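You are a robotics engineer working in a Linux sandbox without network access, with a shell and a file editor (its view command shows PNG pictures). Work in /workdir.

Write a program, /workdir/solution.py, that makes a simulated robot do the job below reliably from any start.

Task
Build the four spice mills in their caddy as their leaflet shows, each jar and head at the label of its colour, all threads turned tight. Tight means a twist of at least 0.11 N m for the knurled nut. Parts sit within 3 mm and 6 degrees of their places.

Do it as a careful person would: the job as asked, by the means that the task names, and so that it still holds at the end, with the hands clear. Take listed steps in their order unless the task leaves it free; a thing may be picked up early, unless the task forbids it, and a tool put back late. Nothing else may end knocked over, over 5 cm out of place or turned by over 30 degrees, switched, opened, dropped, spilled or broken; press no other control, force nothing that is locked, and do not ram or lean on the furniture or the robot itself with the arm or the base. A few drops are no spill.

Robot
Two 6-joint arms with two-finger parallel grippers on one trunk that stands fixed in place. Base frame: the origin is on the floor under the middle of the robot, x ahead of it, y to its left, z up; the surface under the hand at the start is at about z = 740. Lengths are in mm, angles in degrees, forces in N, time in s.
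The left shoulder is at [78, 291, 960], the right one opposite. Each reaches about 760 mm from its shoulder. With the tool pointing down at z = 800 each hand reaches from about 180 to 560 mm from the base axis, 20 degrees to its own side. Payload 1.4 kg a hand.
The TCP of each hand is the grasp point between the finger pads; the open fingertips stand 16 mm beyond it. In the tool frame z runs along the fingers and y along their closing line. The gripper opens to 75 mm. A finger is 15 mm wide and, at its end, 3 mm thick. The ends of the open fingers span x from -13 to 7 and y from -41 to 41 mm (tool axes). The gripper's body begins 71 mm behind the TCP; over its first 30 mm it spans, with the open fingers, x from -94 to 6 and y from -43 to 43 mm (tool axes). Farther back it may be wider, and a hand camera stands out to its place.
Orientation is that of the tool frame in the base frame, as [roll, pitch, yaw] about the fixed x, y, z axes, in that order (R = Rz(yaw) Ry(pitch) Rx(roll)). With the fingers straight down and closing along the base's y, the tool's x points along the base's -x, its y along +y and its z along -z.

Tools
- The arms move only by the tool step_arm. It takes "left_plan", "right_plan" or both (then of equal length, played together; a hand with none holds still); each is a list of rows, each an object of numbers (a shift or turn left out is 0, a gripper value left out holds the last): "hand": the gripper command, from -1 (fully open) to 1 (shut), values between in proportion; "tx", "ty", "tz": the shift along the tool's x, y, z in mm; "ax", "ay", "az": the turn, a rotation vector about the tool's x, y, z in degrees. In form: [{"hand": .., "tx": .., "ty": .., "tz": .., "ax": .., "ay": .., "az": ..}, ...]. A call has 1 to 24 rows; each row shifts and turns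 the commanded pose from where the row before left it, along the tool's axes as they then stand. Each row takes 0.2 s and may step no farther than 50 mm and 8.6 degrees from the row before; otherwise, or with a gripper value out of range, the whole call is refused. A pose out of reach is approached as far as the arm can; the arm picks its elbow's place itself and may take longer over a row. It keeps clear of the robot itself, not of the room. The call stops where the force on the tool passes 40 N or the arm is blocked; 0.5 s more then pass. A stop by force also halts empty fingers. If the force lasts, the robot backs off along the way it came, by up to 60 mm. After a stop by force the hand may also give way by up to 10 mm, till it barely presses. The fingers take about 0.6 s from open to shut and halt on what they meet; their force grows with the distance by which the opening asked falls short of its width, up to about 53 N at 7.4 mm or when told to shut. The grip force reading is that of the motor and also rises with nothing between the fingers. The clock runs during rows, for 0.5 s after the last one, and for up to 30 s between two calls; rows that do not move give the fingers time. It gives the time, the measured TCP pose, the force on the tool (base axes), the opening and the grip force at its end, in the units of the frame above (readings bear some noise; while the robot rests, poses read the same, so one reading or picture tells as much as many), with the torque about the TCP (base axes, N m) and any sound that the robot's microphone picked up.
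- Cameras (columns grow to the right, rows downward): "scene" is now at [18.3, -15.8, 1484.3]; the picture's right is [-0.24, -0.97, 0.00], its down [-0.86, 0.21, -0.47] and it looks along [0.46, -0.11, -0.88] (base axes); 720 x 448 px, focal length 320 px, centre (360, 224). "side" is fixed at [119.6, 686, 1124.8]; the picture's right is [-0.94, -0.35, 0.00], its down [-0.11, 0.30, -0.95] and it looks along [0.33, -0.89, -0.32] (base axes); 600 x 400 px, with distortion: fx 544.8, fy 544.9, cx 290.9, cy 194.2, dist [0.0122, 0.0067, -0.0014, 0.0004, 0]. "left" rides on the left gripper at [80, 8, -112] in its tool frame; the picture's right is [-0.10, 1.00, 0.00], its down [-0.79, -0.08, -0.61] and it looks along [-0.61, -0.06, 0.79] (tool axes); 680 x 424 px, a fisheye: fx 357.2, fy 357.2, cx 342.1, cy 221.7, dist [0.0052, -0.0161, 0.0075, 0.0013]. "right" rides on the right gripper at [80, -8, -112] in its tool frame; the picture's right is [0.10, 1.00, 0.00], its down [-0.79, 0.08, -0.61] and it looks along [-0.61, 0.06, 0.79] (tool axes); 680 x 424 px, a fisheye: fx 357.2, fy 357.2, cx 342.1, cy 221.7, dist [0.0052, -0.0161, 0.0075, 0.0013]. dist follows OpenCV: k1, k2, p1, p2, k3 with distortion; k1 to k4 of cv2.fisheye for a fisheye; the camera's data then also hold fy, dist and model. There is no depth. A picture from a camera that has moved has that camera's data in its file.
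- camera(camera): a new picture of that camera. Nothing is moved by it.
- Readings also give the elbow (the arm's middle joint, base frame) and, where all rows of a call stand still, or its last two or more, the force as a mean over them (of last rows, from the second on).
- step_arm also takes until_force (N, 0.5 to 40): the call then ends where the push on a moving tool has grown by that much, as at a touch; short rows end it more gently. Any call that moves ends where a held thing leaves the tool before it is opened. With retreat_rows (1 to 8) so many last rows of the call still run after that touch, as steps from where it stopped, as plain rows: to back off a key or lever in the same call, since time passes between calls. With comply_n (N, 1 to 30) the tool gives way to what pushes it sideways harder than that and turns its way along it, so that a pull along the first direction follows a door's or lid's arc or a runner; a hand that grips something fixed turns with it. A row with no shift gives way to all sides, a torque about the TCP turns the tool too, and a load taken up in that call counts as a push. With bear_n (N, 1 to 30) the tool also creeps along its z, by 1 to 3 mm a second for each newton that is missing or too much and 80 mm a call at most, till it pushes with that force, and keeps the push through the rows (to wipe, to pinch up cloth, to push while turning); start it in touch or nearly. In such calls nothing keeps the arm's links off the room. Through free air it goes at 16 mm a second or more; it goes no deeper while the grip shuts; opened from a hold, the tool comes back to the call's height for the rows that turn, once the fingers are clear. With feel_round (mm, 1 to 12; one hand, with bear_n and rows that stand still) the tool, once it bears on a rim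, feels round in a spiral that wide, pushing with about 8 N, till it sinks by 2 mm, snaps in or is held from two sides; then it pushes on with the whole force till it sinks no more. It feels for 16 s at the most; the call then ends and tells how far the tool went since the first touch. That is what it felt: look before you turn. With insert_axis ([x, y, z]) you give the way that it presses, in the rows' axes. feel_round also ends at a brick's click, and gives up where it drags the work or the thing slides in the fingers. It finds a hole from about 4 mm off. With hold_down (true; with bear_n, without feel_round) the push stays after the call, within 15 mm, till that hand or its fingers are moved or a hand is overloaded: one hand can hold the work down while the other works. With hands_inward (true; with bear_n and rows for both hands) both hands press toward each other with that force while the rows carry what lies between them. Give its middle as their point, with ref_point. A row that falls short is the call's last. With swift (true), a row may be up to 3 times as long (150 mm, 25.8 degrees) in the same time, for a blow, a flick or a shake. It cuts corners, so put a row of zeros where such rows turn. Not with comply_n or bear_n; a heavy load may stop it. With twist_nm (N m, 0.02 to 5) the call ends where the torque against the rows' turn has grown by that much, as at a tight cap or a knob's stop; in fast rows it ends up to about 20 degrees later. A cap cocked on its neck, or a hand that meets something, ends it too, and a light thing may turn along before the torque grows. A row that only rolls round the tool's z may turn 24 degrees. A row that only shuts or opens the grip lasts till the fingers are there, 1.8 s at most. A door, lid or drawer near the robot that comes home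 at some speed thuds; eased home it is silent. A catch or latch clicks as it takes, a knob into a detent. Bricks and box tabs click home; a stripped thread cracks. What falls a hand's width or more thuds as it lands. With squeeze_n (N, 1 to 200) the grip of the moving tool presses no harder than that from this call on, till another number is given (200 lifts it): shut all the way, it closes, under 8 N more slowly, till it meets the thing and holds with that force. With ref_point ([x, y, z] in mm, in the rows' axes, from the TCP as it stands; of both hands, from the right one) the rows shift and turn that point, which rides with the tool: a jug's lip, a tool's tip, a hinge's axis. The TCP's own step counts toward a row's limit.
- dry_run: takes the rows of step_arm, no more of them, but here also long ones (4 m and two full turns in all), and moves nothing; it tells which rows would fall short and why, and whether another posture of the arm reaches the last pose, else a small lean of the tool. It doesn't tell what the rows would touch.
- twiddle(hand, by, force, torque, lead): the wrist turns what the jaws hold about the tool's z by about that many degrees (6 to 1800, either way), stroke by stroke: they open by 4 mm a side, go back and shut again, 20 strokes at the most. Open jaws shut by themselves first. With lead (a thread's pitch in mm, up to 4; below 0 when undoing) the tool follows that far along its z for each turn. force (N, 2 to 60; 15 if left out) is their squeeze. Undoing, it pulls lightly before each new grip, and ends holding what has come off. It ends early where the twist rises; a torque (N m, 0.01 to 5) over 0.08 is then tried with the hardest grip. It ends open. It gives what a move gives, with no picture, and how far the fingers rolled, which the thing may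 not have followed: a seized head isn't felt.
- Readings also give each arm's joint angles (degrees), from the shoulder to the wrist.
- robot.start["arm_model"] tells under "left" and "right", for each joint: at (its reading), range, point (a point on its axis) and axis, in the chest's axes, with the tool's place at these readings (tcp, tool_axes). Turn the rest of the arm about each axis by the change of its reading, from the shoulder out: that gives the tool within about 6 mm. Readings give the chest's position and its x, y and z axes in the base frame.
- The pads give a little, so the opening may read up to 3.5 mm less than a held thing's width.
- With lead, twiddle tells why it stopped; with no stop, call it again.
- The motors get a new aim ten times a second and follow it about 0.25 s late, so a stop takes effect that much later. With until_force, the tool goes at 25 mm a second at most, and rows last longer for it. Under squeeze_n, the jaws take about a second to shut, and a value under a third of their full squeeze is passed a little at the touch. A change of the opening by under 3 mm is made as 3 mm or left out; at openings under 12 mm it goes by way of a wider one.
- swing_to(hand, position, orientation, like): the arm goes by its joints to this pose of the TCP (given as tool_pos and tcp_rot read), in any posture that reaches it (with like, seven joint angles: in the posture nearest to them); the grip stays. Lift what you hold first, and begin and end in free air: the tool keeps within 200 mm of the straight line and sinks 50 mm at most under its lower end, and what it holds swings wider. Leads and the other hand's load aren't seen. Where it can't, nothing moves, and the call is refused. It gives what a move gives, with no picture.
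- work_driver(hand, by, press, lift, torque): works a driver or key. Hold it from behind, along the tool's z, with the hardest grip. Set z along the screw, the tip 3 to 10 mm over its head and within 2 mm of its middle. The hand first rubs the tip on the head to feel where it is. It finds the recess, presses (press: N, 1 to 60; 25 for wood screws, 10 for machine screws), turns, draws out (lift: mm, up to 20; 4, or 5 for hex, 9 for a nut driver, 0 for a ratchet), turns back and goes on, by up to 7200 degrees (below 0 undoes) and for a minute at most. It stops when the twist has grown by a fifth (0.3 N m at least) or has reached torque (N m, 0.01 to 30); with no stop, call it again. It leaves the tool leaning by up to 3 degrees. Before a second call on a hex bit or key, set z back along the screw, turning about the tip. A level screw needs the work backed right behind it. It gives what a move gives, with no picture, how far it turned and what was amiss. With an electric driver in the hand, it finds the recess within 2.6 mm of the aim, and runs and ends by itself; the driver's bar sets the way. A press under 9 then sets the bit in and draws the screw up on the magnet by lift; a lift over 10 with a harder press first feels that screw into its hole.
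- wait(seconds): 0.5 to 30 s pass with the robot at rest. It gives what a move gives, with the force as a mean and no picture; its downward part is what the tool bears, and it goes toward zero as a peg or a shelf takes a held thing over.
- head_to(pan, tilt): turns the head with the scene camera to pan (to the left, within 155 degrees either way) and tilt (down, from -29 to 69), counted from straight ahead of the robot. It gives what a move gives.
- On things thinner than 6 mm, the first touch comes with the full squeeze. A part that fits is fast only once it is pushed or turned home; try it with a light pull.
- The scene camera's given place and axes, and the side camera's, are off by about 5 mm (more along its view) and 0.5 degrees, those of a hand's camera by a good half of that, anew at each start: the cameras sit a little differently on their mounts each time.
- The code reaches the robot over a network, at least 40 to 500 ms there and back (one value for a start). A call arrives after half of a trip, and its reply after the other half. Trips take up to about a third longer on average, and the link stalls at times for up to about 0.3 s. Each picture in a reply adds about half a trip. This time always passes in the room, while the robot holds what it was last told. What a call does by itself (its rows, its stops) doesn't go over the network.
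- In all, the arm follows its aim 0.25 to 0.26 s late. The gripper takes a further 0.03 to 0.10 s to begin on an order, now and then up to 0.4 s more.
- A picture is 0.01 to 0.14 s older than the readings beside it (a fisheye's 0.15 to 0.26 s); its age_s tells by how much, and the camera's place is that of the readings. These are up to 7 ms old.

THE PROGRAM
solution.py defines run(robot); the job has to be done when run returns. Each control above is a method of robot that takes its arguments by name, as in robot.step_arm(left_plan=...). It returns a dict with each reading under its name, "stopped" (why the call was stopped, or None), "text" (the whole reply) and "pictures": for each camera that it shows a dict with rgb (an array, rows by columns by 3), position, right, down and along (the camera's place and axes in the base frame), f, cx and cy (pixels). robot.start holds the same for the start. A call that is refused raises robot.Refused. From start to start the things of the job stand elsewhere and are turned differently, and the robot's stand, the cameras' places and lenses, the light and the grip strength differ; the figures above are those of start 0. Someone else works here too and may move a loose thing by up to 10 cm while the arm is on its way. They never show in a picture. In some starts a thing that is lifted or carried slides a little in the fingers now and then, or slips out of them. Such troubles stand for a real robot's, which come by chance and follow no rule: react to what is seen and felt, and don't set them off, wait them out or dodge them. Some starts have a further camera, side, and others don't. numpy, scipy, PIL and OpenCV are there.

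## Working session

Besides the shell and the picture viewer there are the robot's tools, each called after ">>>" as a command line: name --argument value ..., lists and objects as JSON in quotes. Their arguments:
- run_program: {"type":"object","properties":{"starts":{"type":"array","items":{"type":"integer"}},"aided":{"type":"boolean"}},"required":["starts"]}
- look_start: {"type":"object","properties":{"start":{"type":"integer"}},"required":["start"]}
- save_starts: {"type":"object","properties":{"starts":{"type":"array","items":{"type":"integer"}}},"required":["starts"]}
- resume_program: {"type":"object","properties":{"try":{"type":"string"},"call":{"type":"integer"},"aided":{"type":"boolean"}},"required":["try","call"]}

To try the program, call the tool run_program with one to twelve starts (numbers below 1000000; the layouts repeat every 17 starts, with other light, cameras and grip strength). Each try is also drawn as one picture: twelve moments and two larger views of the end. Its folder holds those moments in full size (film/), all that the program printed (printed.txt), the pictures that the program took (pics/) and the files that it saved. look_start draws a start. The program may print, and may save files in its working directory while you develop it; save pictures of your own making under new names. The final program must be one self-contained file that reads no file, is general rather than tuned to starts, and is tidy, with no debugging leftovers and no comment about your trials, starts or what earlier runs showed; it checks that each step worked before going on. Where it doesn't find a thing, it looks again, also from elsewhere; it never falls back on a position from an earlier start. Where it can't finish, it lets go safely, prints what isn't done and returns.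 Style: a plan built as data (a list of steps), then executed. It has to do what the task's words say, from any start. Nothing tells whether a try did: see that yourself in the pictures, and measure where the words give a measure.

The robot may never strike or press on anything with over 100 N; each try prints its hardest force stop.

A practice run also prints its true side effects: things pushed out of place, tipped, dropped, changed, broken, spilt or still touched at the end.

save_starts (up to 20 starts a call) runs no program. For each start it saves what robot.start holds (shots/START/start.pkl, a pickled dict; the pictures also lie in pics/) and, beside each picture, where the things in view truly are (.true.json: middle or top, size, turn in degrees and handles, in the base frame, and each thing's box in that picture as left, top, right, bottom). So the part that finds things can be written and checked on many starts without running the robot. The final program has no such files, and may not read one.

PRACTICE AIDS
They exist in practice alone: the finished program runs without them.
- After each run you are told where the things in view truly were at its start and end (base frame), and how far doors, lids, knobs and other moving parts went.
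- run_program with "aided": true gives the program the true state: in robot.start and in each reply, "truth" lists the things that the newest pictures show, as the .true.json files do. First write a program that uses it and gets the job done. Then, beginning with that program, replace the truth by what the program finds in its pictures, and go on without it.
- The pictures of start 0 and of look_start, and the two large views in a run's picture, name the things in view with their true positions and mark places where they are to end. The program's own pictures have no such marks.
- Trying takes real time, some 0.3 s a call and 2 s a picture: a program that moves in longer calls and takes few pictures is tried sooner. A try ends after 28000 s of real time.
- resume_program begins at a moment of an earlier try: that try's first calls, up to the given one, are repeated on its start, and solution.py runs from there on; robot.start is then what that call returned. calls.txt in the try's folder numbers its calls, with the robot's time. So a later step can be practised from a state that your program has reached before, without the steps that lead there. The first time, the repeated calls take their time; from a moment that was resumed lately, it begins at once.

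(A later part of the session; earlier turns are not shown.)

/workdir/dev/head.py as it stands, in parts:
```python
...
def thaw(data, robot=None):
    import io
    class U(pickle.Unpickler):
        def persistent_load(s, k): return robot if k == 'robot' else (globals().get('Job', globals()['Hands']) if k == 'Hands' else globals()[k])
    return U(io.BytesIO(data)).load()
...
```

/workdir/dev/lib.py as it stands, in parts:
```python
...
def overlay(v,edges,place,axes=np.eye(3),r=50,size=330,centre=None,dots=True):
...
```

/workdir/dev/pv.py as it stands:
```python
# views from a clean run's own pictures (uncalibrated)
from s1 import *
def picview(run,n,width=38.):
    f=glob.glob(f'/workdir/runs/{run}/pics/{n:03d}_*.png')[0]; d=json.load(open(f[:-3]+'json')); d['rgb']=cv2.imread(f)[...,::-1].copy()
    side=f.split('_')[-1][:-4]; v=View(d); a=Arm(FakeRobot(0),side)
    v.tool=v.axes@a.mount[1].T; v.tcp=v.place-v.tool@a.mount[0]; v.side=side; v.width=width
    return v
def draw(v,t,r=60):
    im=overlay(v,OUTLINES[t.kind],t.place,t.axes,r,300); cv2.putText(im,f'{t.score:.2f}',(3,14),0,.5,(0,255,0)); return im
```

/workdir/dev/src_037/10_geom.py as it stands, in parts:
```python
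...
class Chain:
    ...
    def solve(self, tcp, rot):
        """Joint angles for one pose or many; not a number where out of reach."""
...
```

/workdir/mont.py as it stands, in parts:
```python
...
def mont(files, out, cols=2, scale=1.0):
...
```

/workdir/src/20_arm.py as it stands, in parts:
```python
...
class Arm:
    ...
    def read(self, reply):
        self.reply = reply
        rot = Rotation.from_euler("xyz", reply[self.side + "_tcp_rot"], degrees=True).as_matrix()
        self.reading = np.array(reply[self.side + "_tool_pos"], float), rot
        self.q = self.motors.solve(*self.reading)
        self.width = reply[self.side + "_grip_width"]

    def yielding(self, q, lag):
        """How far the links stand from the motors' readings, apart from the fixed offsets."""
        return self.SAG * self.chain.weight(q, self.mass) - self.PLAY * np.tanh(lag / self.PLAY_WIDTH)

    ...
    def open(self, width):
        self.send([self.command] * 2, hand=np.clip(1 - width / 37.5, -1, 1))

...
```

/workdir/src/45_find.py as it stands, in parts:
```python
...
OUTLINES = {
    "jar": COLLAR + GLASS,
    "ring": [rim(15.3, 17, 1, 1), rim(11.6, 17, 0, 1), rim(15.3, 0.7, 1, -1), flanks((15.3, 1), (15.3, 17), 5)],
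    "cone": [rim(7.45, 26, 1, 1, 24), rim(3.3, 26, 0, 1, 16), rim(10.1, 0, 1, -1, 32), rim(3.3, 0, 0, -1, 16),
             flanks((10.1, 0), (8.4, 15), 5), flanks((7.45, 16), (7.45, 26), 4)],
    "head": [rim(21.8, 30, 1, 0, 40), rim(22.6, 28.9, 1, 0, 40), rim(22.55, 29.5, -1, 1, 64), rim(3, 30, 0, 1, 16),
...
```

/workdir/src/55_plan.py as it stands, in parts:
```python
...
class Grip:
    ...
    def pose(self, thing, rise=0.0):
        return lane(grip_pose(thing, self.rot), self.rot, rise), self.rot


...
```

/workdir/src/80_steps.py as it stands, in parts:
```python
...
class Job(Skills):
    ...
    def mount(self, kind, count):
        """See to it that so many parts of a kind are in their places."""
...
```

View /workdir/v/a.png

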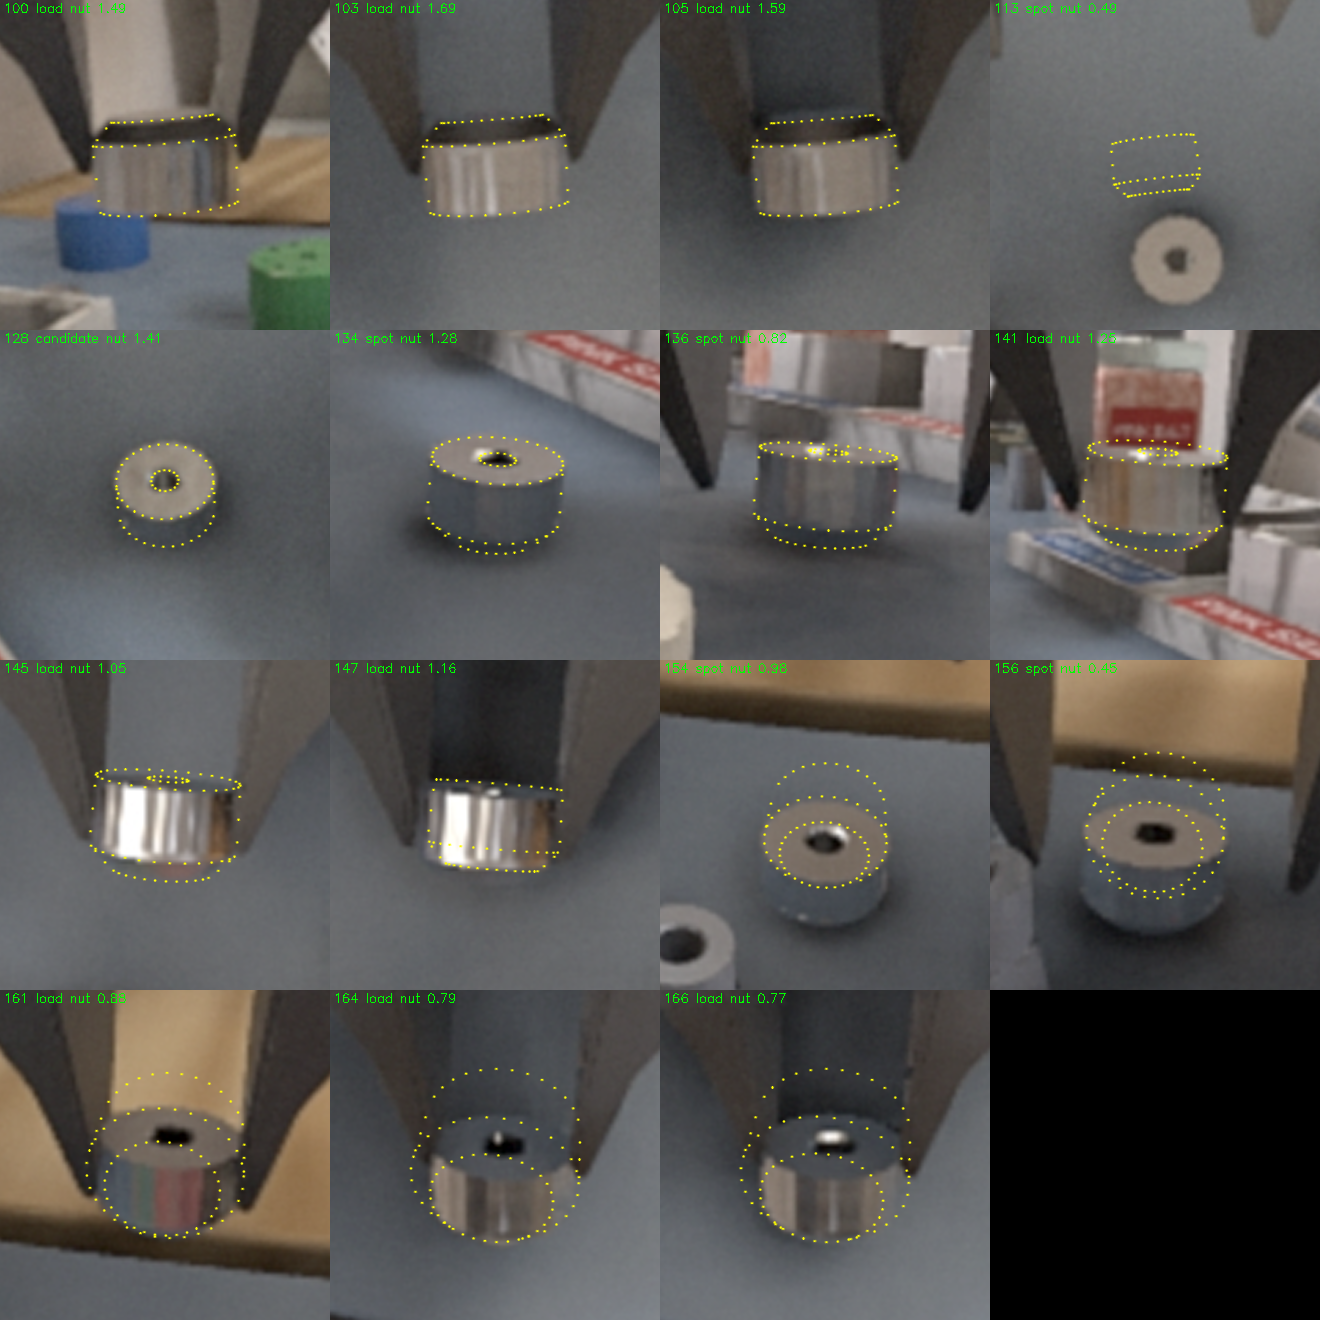

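```bash
cd /workdir/runs; for s in 2 4 7 13; do echo == $s; grep "TIP\|RIGHT\|ASIDE\|TROUBLE\|STOOD\|FAILED\|candidate\|way up\|slide\|spot" 038_start$s/log.txt | cut -c1-150 | awk '!/candidate/ || $(NF-1)>0.6' | awk '/spot/{if(p!~/spot/)print; p=$0; next} /slide/{if($3>3)print; p=$0; next} {print; p=$0}' | head -70; done
```

```text
== 2
[81] TIP nut [365.25  -3.   740.  ] 12.8 [ 346.9  -119.69  750.84] [0.13 0.98 0.17] right 50.0 60
[84] spot nut [ 1.13  0.18 -0.48] 0.0 1.65
[86] way up 1.22 0.59
[105] TIP nut [ 346.9  -119.69  751.  ] 12.0 [ 347.75 -113.5   756.04] [ 0.13  0.32 -0.94] right 130 150.0
[108] spot nut [2.35 0.83 0.13] -0.8 1.17
[126] TROUBLE test
[138] candidate nut [ 350.25 -109.75  754.  ] [ 0.  0. -1.] 1.37 5
[138] RIGHT nut [ 350.25 -109.75  754.  ] 180 right lean 150.0 140 5.1 4.7 [ 344.62 -118.91  752.66] [ 0.49  0.85 -0.17] 60
[140] spot nut [-1.71  1.58  1.59] 0.0 2.02
[142] way up 1.82 1.22
[162] RIGHT nut [ 344.62 -118.91  751.  ] 60 left lean 70 40.0 4.2 3.1 [ 337.75 -133.5   745.31] [ 0.25 -0.43  0.87] 3
[167] spot nut [0.23 3.2  0.28] 0.6 0.87
[176] slide 6.2
[188] STOOD nut [ 337.75 -133.5   740.  ] [0. 0. 1.]
[188] TIP red head [ 335.  -254.5  740. ] 9.4 [ 329.97 -268.33  762.27] [-0.15  0.97  0.17] right 40.0 50
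[193] spot red head [-0.55 -3.09 -0.92] -9.0 0.22
[193] TIP FAILED the red head is not where it was
[195] TROUBLE test
[207] candidate head [ 383.75 -320.    740.  ] [0. 0. 1.] 1.6 5
[207] STOOD red head [ 383.75 -320.    740.  ] [0. 0. 1.]
[207] TIP nut [ 337.75 -133.5   740.  ] 8.7 [ 533.99 -363.09  750.84] [-0.98 -0.06  0.17] right -30.0 -40
[209] spot nut [-1.25 10.44  0.76] 0.0 1.74
[211] way up 2.23 1.55
[233] TROUBLE test
[258] candidate nut [521.44 -94.63 745.73] [-0.9  -0.03 -0.44] 0.65 2
[355] candidate nut [563.49 317.49 747.14] [ 0.81 -0.56  0.18] 0.61 12
[363] TROUBLE the nut cannot be found
[392] candidate nut [ 536.28 -356.21  749.8 ] [-0.99 -0.11 -0.02] 0.89 8
[409] RIGHT nut [ 536.28 -356.21  749.8 ] -174 right lean -70 -40.0 1.7 8.1 [ 337.75 -233.5   745.45] [0.19 0.46 0.87] -3
[413] spot nut [-0.58  0.75  0.18] -0.3 1.44
[430] STOOD nut [ 337.75 -233.5   740.  ] [0. 0. 1.]
[430] TIP ring [313.25 -48.25 740.  ] 9.2 [ 529.11 -355.11  754.98] [-0.16 -0.97  0.17] right 50.0 60
[433] spot ring [ 1.   -0.55  0.45] 0.0 1.81
[453] TROUBLE test
[482] candidate ring [ 513.4  -370.12  753.74] [0.14 0.99 0.01] 1.16 8
[482] RIGHT ring [ 513.4  -370.12  753.74] 82 right lean -70 -40.0 1.4 4.4 [277.75 -53.5  747.53] [-0.5   0.07  0.87] 1
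[485] spot ring [0.48 0.52 0.61] 4.5 1.35
[485] TROUBLE the nut is not where it was
[500] candidate nut [ 323.25 -336.5   740.  ] [0. 0. 1.] 1.21 5
[500] RIGHT ring [ 513.89 -369.6   754.35] 87 right lean -70 -40.0 3.3 4.4 [277.75 -53.5  747.53] [-0.5   0.07  0.87] 1
[502] spot ring [ 0.45 -0.29  0.38] -0.1 1.31
[520] STOOD ring [277.75 -53.5  740.  ] [0. 0. 1.]
[520] TIP red head [ 383.75 -320.    740.  ] 6.7 [ 542.06 -368.01  762.27] [-0.94  0.3   0.17] right -30.0 -40
[523] spot red head [-0.24  2.34 -0.43] 9.0 1.82
[525] way up 1.74 1.1
[542] TROUBLE test
[566] candidate head [ 545.87 -361.3   761.66] [-0.96  0.28  0.02] 1.32 8
[566] RIGHT red head [ 545.87 -361.3   761.66] 163 right lean -70 -40.0 0.2 4.3 [ 287.75 -283.5   751.2 ] [-0.46  0.19  0.87] 3
[568] spot red head [-0.06  0.24  0.48] -0.7 1.57
[585] STOOD red head [ 287.75 -283.5   740.  ] [0. 0. 1.]
[589] spot blue jar [-0.15  0.17  0.81] -0.3 1.45
[598] slide 12.7
== 4
[84] TIP FAILED no way to tip
[85] TROUBLE test
[99] candidate nut [ 239.75 -164.25  740.  ] [0. 0. 1.] 1.32 5
[99] STOOD nut [ 239.75 -164.25  740.  ] [0. 0. 1.]
[99] TIP red head [ 297.25 -228.25  740.  ] 8.2 [ 279.82 -244.67  762.27] [0.47 0.86 0.17] right 50.0 60
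[102] spot red head [ 0.14 -0.04  0.34] 1.5 1.55
[104] way up 1.52 1.5
[120] TIP red head [ 279.82 -244.67  762.6 ] 6.0 [ 287.   -231.5   775.92] [ 0.09  0.33 -0.94] right 130 150.0
[122] spot red head [ 6.45 -4.97  1.03] -0.5 1.32
[138] TROUBLE test
[153] candidate head [ 294.25 -222.75  770.  ] [ 0.  0. -1.] 1.3 5
[153] RIGHT red head [ 294.25 -222.75  770.  ] 180 left lean -130.0 -120 3.9 2.8 [247.    93.5  767.48] [ 0.    0.98 -0.17] 90
[159] spot red head [-1.84  1.34  0.53] 0.0 1.57
[161] way up 1.61 1.27
[180] RIGHT red head [247.   93.5 762.6] 90 left lean -60 -30.0 2.2 2.7 [257.   48.5 751.2] [-0.07  0.5   0.87] 1
[182] spot red head [-3.61 -8.11  1.5 ] -0.5 1.81
[200] STOOD red head [257.   48.5 740. ] [0. 0. 1.]
[200] TIP nut [ 205.5 -252.   740. ] 9.5 [ 290.05 -226.05  750.84] [-0.48 -0.86  0.17] right -40.0 -50
[205] spot nut [ 1.54 -0.27  0.31] 0.0 1.62
[207] way up 1.76 0.9
[222] TROUBLE test
[358] candidate nut [291.59 371.46 747.6 ] [ 0.63 -0.71 -0.33] 0.61 5
[358] TROUBLE the nut cannot be found
[389] candidate nut [ 293.88 -225.5   751.34] [-0.44 -0.9  -0.02] 0.92 8
[406] RIGHT nut [ 293.88 -225.5   751.34] -116 right lean 70 40.0 4.9 3.1 [ 427.   -241.5   745.45] [0.5  0.07 0.87] -1
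[410] spot nut [-1.49 -0.12  0.31] -5.0 0.66
[410] TROUBLE a pose lies out of the right arm's reach
[412] RIGHT nut [ 292.39 -225.62  751.65] -121 right lean -60 -30.0 6.3 4.0 [ 237.   -241.5   745.45] [-0.5  -0.07  0.87] -1
[415] spot nut [ 2.56  0.21 -0.09] 1.8 1.3
[433] STOOD nut [ 237.  -241.5  740. ] [0. 0. 1.]
[433] TIP ring [280.   -17.25 740.  ] 6.4 [299.1  -39.74 754.98] [-0.24  0.95  0.17] left -30.0 -40
[438] spot ring [-1.08  0.68  0.92] 0.0 2.36
[462] TROUBLE test
[494] candidate ring [301.04 -41.84 755.98] [-0.26  0.97  0.  ] 1.27 7
[494] RIGHT ring [301.04 -41.84 755.98] 105 right lean 70 40.0 1.8 1.4 [ 437.   -241.5   747.53] [0.5  0.07 0.87] -1
[496] spot ring [-1.26 -0.98  2.2 ] -1.9 1.44
[515] STOOD ring [ 437.  -241.5  740. ] [0. 0. 1.]
[515] TIP green head [ 378.75 -297.5   740.  ] 6.9 [ 366.87 -336.5   762.27] [0.01 0.98 0.17] right 40.0 50
[517] spot green head [0.3  0.04 0.28] 10.5 1.81
[519] way up 1.35 1.14
[535] TROUBLE test
[562] candidate head [ 357.46 -336.25  762.56] [ 0.02  1.   -0.  ] 1.23 8
[562] RIGHT green head [ 357.46 -336.25  762.56] 89 right lean 80 50.0 1.5 2.6 [ 537.   -341.5   750.91] [0.5  0.   0.87] 0
[566] spot green head [-0.32  0.35  0.16] 0.2 1.3
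[583] STOOD green head [ 537.  -341.5  740. ] [0. 0. 1.]
[587] spot blue jar [-0.84  0.41  0.9 ] -0.3 1.53
[598] slide 13.0
== 7
[85] TIP nut [ 318.5 -133.   740. ] 11.8 [ 304.77 -110.42  750.84] [-0.16  0.97  0.17] left -30.0 -40
[90] spot nut [ 0.7   0.47 -0.19] 0.0 1.51
[92] way up 1.88 1.2
[107] TIP nut [ 304.77 -110.42  751.  ] 8.8 [ 303.75 -104.25  756.04] [ 0.27  0.21 -0.94] right 130 150.0
[113] spot nut [ 0.31 -0.58  0.11] -1.2 1.15
[133] TROUBLE test
[153] candidate nut [309.   -98.75 754.  ] [ 0.  0. -1.] 1.53 6
[153] RIGHT nut [309.   -98.75 754.  ] 180 right lean 150.0 140 4.5 4.0 [360.62  -9.66 752.66] [ 0.49  0.85 -0.17] 60
[159] spot nut [-0.8   0.91  1.07] 0.0 1.94
[161] way up 1.89 1.19
[179] RIGHT nut [360.62  -9.66 751.  ] 60 left lean -60 -30.0 3.1 4.2 [283.75 105.75 745.45] [-0.07  0.5   0.87] 1
[185] spot nut [-1.43  0.23  0.47] 0.3 1.1
[208] STOOD nut [283.75 105.75 740.  ] [0. 0. 1.]
[208] TIP green head [ 420.75 -358.5   740.  ] 7.6 [313.   -92.44 762.27] [-0.61 -0.78  0.17] right -40.0 -50
[213] spot green head [ 0.28 -2.29 -0.54] 9.0 1.92
[215] way up 1.94 0.96
[233] TIP green head [313.   -92.44 762.6 ] 6.1 [573.75 205.75 775.66] [-0.34  0.   -0.94] left -110 -130.0
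[239] spot green head [ 5.39 -0.62 -0.12] -1.0 1.22
[258] TROUBLE test
[270] candidate head [427.5 287.5 740. ] [0. 0. 1.] 0.61 2
[273] candidate head [562.25 207.25 770.  ] [ 0.  0. -1.] 1.06 6
[273] RIGHT green head [562.25 207.25 770.  ] 180 left lean -130.0 -120 4.9 3.4 [346.74 -46.75 767.48] [-0.85 -0.49 -0.17] -150
[276] spot green head [-0.17 -0.04  0.47] 0.0 1.23
[278] way up 1.29 1.18
[295] RIGHT green head [346.74 -46.75 762.6 ] -150 right lean -60 -30.0 0.7 2.6 [ 333.75 -374.25  751.3 ] [-0.48  0.13  0.87] 2
[301] spot green head [5.28 4.01 1.05] 0.8 1.48
[318] STOOD green head [ 333.75 -374.25  740.  ] [0. 0. 1.]
[318] TIP nut [ 525.   -276.75  740.  ] 12.0 [ 305.65 -110.21  750.84] [-0.3   0.94  0.17] right 50.0 60
[321] spot nut [-0.06 -0.04 -1.13] 0.0 1.34
[323] way up 0.94 0.58
[341] TROUBLE test
[480] TROUBLE the nut cannot be found
[617] TROUBLE the nut cannot be found
[733] candidate nut [316.4  268.72 749.45] [-0.16 -0.72 -0.67] 0.63 7
[739] candidate nut [623.59 111.67 751.08] [-0.64  0.72  0.26] 1.02 1
[748] TROUBLE the nut cannot be found
[780] candidate nut [457.8   14.34 750.48] [-0.02  0.82 -0.58] 0.66 3
[887] TROUBLE the nut cannot be found
[1003] candidate nut [324.59 265.39 745.54] [ 0.05 -0.79 -0.61] 0.65 6
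[1021] TROUBLE the nut cannot be found
[1049] candidate nut [ 377.94 -272.81  741.98] [-0.43  0.7   0.57] 0.77 5
[1070] RIGHT nut [ 377.94 -272.81  741.98] 122 right lean -50 -20.0 13.4 2.9 [333.75 -54.25 745.5 ] [-0.35 -0.35  0.87] -4
[1073] spot nut [ 0.01  0.   -0.  ] 0.0 0.0
[1073] TROUBLE the nut is out of sight
[1073] FAILED the nut is out of sight
== 13
[91] TIP nut [371.75 -44.5  740.  ] 11.2 [ 344.41 -435.73  750.84] [0.92 0.35 0.17] right 50.0 60
[94] spot nut [ 0.25 -0.6  -1.  ] 0.0 1.27
[96] way up 0.65 0.27
[100] slide 3.2
[110] TIP nut [ 344.41 -435.73  751.  ] 8.7 [ 350.25 -433.5   756.06] [ 0.33 -0.09 -0.94] right 130 150.0
[113] spot nut [ 2.66 -0.25  1.17] 1.8 0.83
[117] TIP FAILED the fingers did not get hold of the nut
[119] TROUBLE test
[133] candidate nut [ 366.5 -425.   754. ] [ 0.  0. -1.] 1.18 5
[133] RIGHT nut [ 366.5 -425.   754. ] 180 right lean 150.0 140 4.1 4.3 [280.25 110.25 752.66] [ 0.    0.98 -0.17] 90
[136] spot nut [ 2.2  -1.03  1.34] 0.0 2.12
[138] way up 2.04 1.2
[157] RIGHT nut [280.25 110.25 751.  ] 90 left lean -90 -90 1.6 0.3 [ 283.38 -108.91  751.  ] [-0.5   0.87  0.  ] 120
[162] spot nut [ 3.17 -2.62 -0.03] 1.4 1.13
[181] RIGHT nut [ 283.38 -108.91  751.  ] 120 left lean -60 -30.0 2.1 4.3 [280.25 116.5  745.31] [-0.    0.5   0.87] 0
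[183] spot nut [-0.19  0.5   0.67] 0.1 1.32
[208] STOOD nut [280.25 116.5  740.  ] [0. 0. 1.]
[208] TIP red head [ 300.   -279.75  740.  ] 8.0 [ 357.01 -446.89  762.27] [-0.44  0.88  0.17] right -30.0 -40
[213] spot red head [ 2.85 -0.69 -0.77] 7.5 1.76
[215] way up 1.7 1.04
[231] TIP red head [ 357.01 -446.89  762.6 ] 4.9 [ 350.25 -433.5   775.85] [-0.32  0.13 -0.94] right -120 -140.0
[234] spot red head [-0.82 -1.14  1.22] -0.3 1.59
[256] TROUBLE test
[268] candidate head [ 338.25 -434.    770.  ] [ 0.  0. -1.] 1.23 5
[268] RIGHT red head [ 338.25 -434.    770.  ] 180 right lean -130.0 -120 3.6 2.6 [ 365.25 -433.5   767.48] [-0.98  0.   -0.17] 180
[271] spot red head [ 0.37  1.48 -0.93] 0.0 1.44
[273] way up 1.68 0.99
[290] RIGHT red head [ 365.25 -433.5   762.6 ] 180 right lean -70 -40.0 0.3 4.7 [ 300.25 -263.5   751.2 ] [-0.19 -0.46  0.87] -3
[292] spot red head [4.63 0.23 0.25] 1.1 1.46
[312] STOOD red head [ 300.25 -263.5   740.  ] [0. 0. 1.]
[312] TIP nut [529.   -47.75 740.  ] 11.9 [ 344.23 -435.17  750.84] [0.95 0.26 0.17] right 50.0 60
[315] spot nut [-2.19 -0.2  -0.56] 0.0 1.17
[317] way up 0.0 0.0
[324] slide 7.6
[334] TIP FAILED the nut does not get down to the table
[335] ASIDE nut 40.0 20.0 1.7 [300.25 -53.5  743.76] [0.24 0.24 0.94]
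[345] TROUBLE test
[358] candidate nut [295.   -60.25 740.  ] [0. 0. 1.] 1.16 5
[358] STOOD nut [295.   -60.25 740.  ] [0. 0. 1.]
[358] TIP ring [282.5   57.75 740.  ] 7.7 [ 341.78 -434.26  754.98] [0.98 0.09 0.17] right 50.0 60
[361] spot ring [ 1.43  0.96 -0.54] 0.0 1.87
[377] TROUBLE test
[410] candidate ring [ 346.55 -435.65  754.25] [ 1.    0.09 -0.03] 1.29 8
[410] RIGHT ring [ 346.55 -435.65  754.25] 5 right lean 70 40.0 3.9 1.4 [360.25 -43.5  747.53] [0.4  0.3  0.87] -4
[413] spot ring [0.4  0.63 1.11] 0.5 1.55
[413] TROUBLE the red head is not where it was
[426] candidate head [ 298.25 -273.    740.  ] [0. 0. 1.] 1.37 5
[426] RIGHT ring [ 346.94 -435.02  755.36] 6 right lean 70 40.0 5.5 1.4 [ 360.25 -293.5   747.34] [0.5  0.   0.87] 0
[429] spot ring [-0.89  0.05  0.45] 0.1 1.35
[451] STOOD ring [ 360.25 -293.5   740.  ] [0. 0. 1.]
[451] TIP green head [ 395.  -349.5  740. ] 6.9 [ 342.53 -420.64  762.27] [ 0.51 -0.84  0.17] right 50.0 60
[454] spot green head [-0.49 -2.4  -1.04] -3.0 1.4
[456] way up 1.67 1.57
[470] TROUBLE test
[496] candidate head [ 339.9  -423.44  761.61] [ 0.51 -0.86 -0.01] 1.17 8
[496] RIGHT green head [ 339.9  -423.44  761.61] -59 right lean 70 40.0 3.5 1.4 [ 400.25 -353.5   751.2 ] [ 0.5  -0.07  0.87] 1
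[499] spot green head [-0.93 -0.83  1.61] 0.4 1.34
[499] TROUBLE the nut is not where it was
[512] candidate nut [ 481.25 -399.    740.  ] [0. 0. 1.] 1.0 4
[512] RIGHT green head [ 338.97 -424.27  763.21] -59 right lean 70 40.0 5.5 1.4 [290.25  56.5  750.91] [0.25 0.43 0.87] -3
[515] spot green head [-0.2   0.15  0.33] -0.4 1.4
[532] STOOD green head [290.25  56.5  740.  ] [0. 0. 1.]
[537] spot blue jar [1.08 0.14 0.99] 0.6 1.56
[548] slide 13.0
```

```bash
cd /workdir/dev; cat >> pv.py <<'E'
def calview(run,n,job,width=75.):
    "a run's own picture, with the camera's place by the job's calibration"
    v=picview(run,n,width); a=job.arms[v.side]
    q=a.motors.solve(v.tcp,v.tool); v.tcp,v.tool=a.chain.pose(q+a.offsets+a.yielding(q,0*q))
    v.place,v.axes=v.tcp+v.tool@a.mount[0],v.tool@a.mount[1]; return v
def picnums(run): return sorted(int(os.path.basename(f).split('_')[0]) for f in glob.glob(f'/workdir/runs/{run}/pics/*.png'))
def pics_between(run,a,b):
    "picture numbers of the camera calls a..b (as counted in log.txt)"
    calls=[l.split() for l in open(f'/workdir/runs/{run}/calls.txt')]
    cams=[int(c[0]) for c in calls if c[-1]=='camera']; P=[p for p in picnums(run) if p>0]
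    assert len(cams)==len(P),(len(cams),len(P))
    return [p for c,p in zip(cams,P) if a<=c<=b]
def state_at(run,call): return thaw(open(f'/workdir/runs/{run}/state_{call:04d}.pkl','rb').read())
E
cat > u9.py <<'E'
from pv import *
I=[]
for run,a,b,p in (('038_start0',150,165,(358,-41)),('038_start2',233,250,(536,-356)),('038_start4',222,238,(294,-225)),('038_start7',341,357,(305,-110))):
    j=state_at(run,a); V=[calview(run,n,j) for n in pics_between(run,a,b)]
    print(run,len(V)); 
    for v in V[:5]:
        I.append(overlay(v,OUTLINES['nut'],np.r_[p,745.],r=70,size=260,dots=False))
    os.system(f"grep candidate /workdir/runs/{run}/log.txt | awk -F'[][]' '$2>{a} && $2<{a}+45'")
mont(I,'/workdir/v/a.png',5)
E
python u9.py
```

```text
[167] candidate nut [ 330.25 -252.5   740.  ] [0. 0. 1.] 0.42 3
[170] candidate nut [358.75 -37.75 754.  ] [ 0.  0. -1.] 0.46 6
[173] candidate nut [313.   271.25 740.  ] [0. 0. 1.] 0.38 1
[182] candidate nut [452.65 133.78 745.4 ] [-1.   -0.04  0.08] 0.55 4
[188] candidate nut [ 535.62 -171.62  744.16] [ 0.98 -0.19 -0.04] 0.45 3
[247] candidate nut [ 326.75 -209.    754.  ] [ 0.  0. -1.] 0.37 2
[250] candidate nut [ 531.75 -358.25  740.  ] [0. 0. 1.] 0.44 6
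[252] candidate nut [ 398.75 -214.75  740.  ] [0. 0. 1.] 0.27 3
[258] candidate nut [521.44 -94.63 745.73] [-0.9  -0.03 -0.44] 0.65 2
[266] candidate nut [628.   351.29 751.83] [-0.91 -0.15  0.39] 0.1 3
[272] candidate nut [570.64 343.05 785.22] [ 0.35  0.88 -0.34] 0.09 6
[239] candidate nut [ 204.5  -362.25  740.  ] [0. 0. 1.] 0.38 2
[241] candidate nut [ 290.75 -231.25  754.  ] [ 0.  0. -1.] 0.52 5
[246] candidate nut [ 516.25 -411.    754.  ] [ 0.  0. -1.] 0.29 5
[257] candidate nut [ 270.73 -377.85  747.53] [ 0.06 -0.98  0.17] 0.32 5
[359] candidate nut [ 310.5  -102.75  740.  ] [0. 0. 1.] 0.51 5
[361] candidate nut [461.    64.75 740.  ] [0. 0. 1.] 0.32 3
[364] candidate nut [388.25  69.   740.  ] [0. 0. 1.] 0.25 4
[371] candidate nut [535.14 -89.64 749.26] [-1.    0.01  0.01] 0.38 4
[380] candidate nut [ 539.41 -181.33  748.13] [0.99 0.12 0.01] 0.36 3
038_start0 4
038_start2 6
038_start4 4
038_start7 4
```

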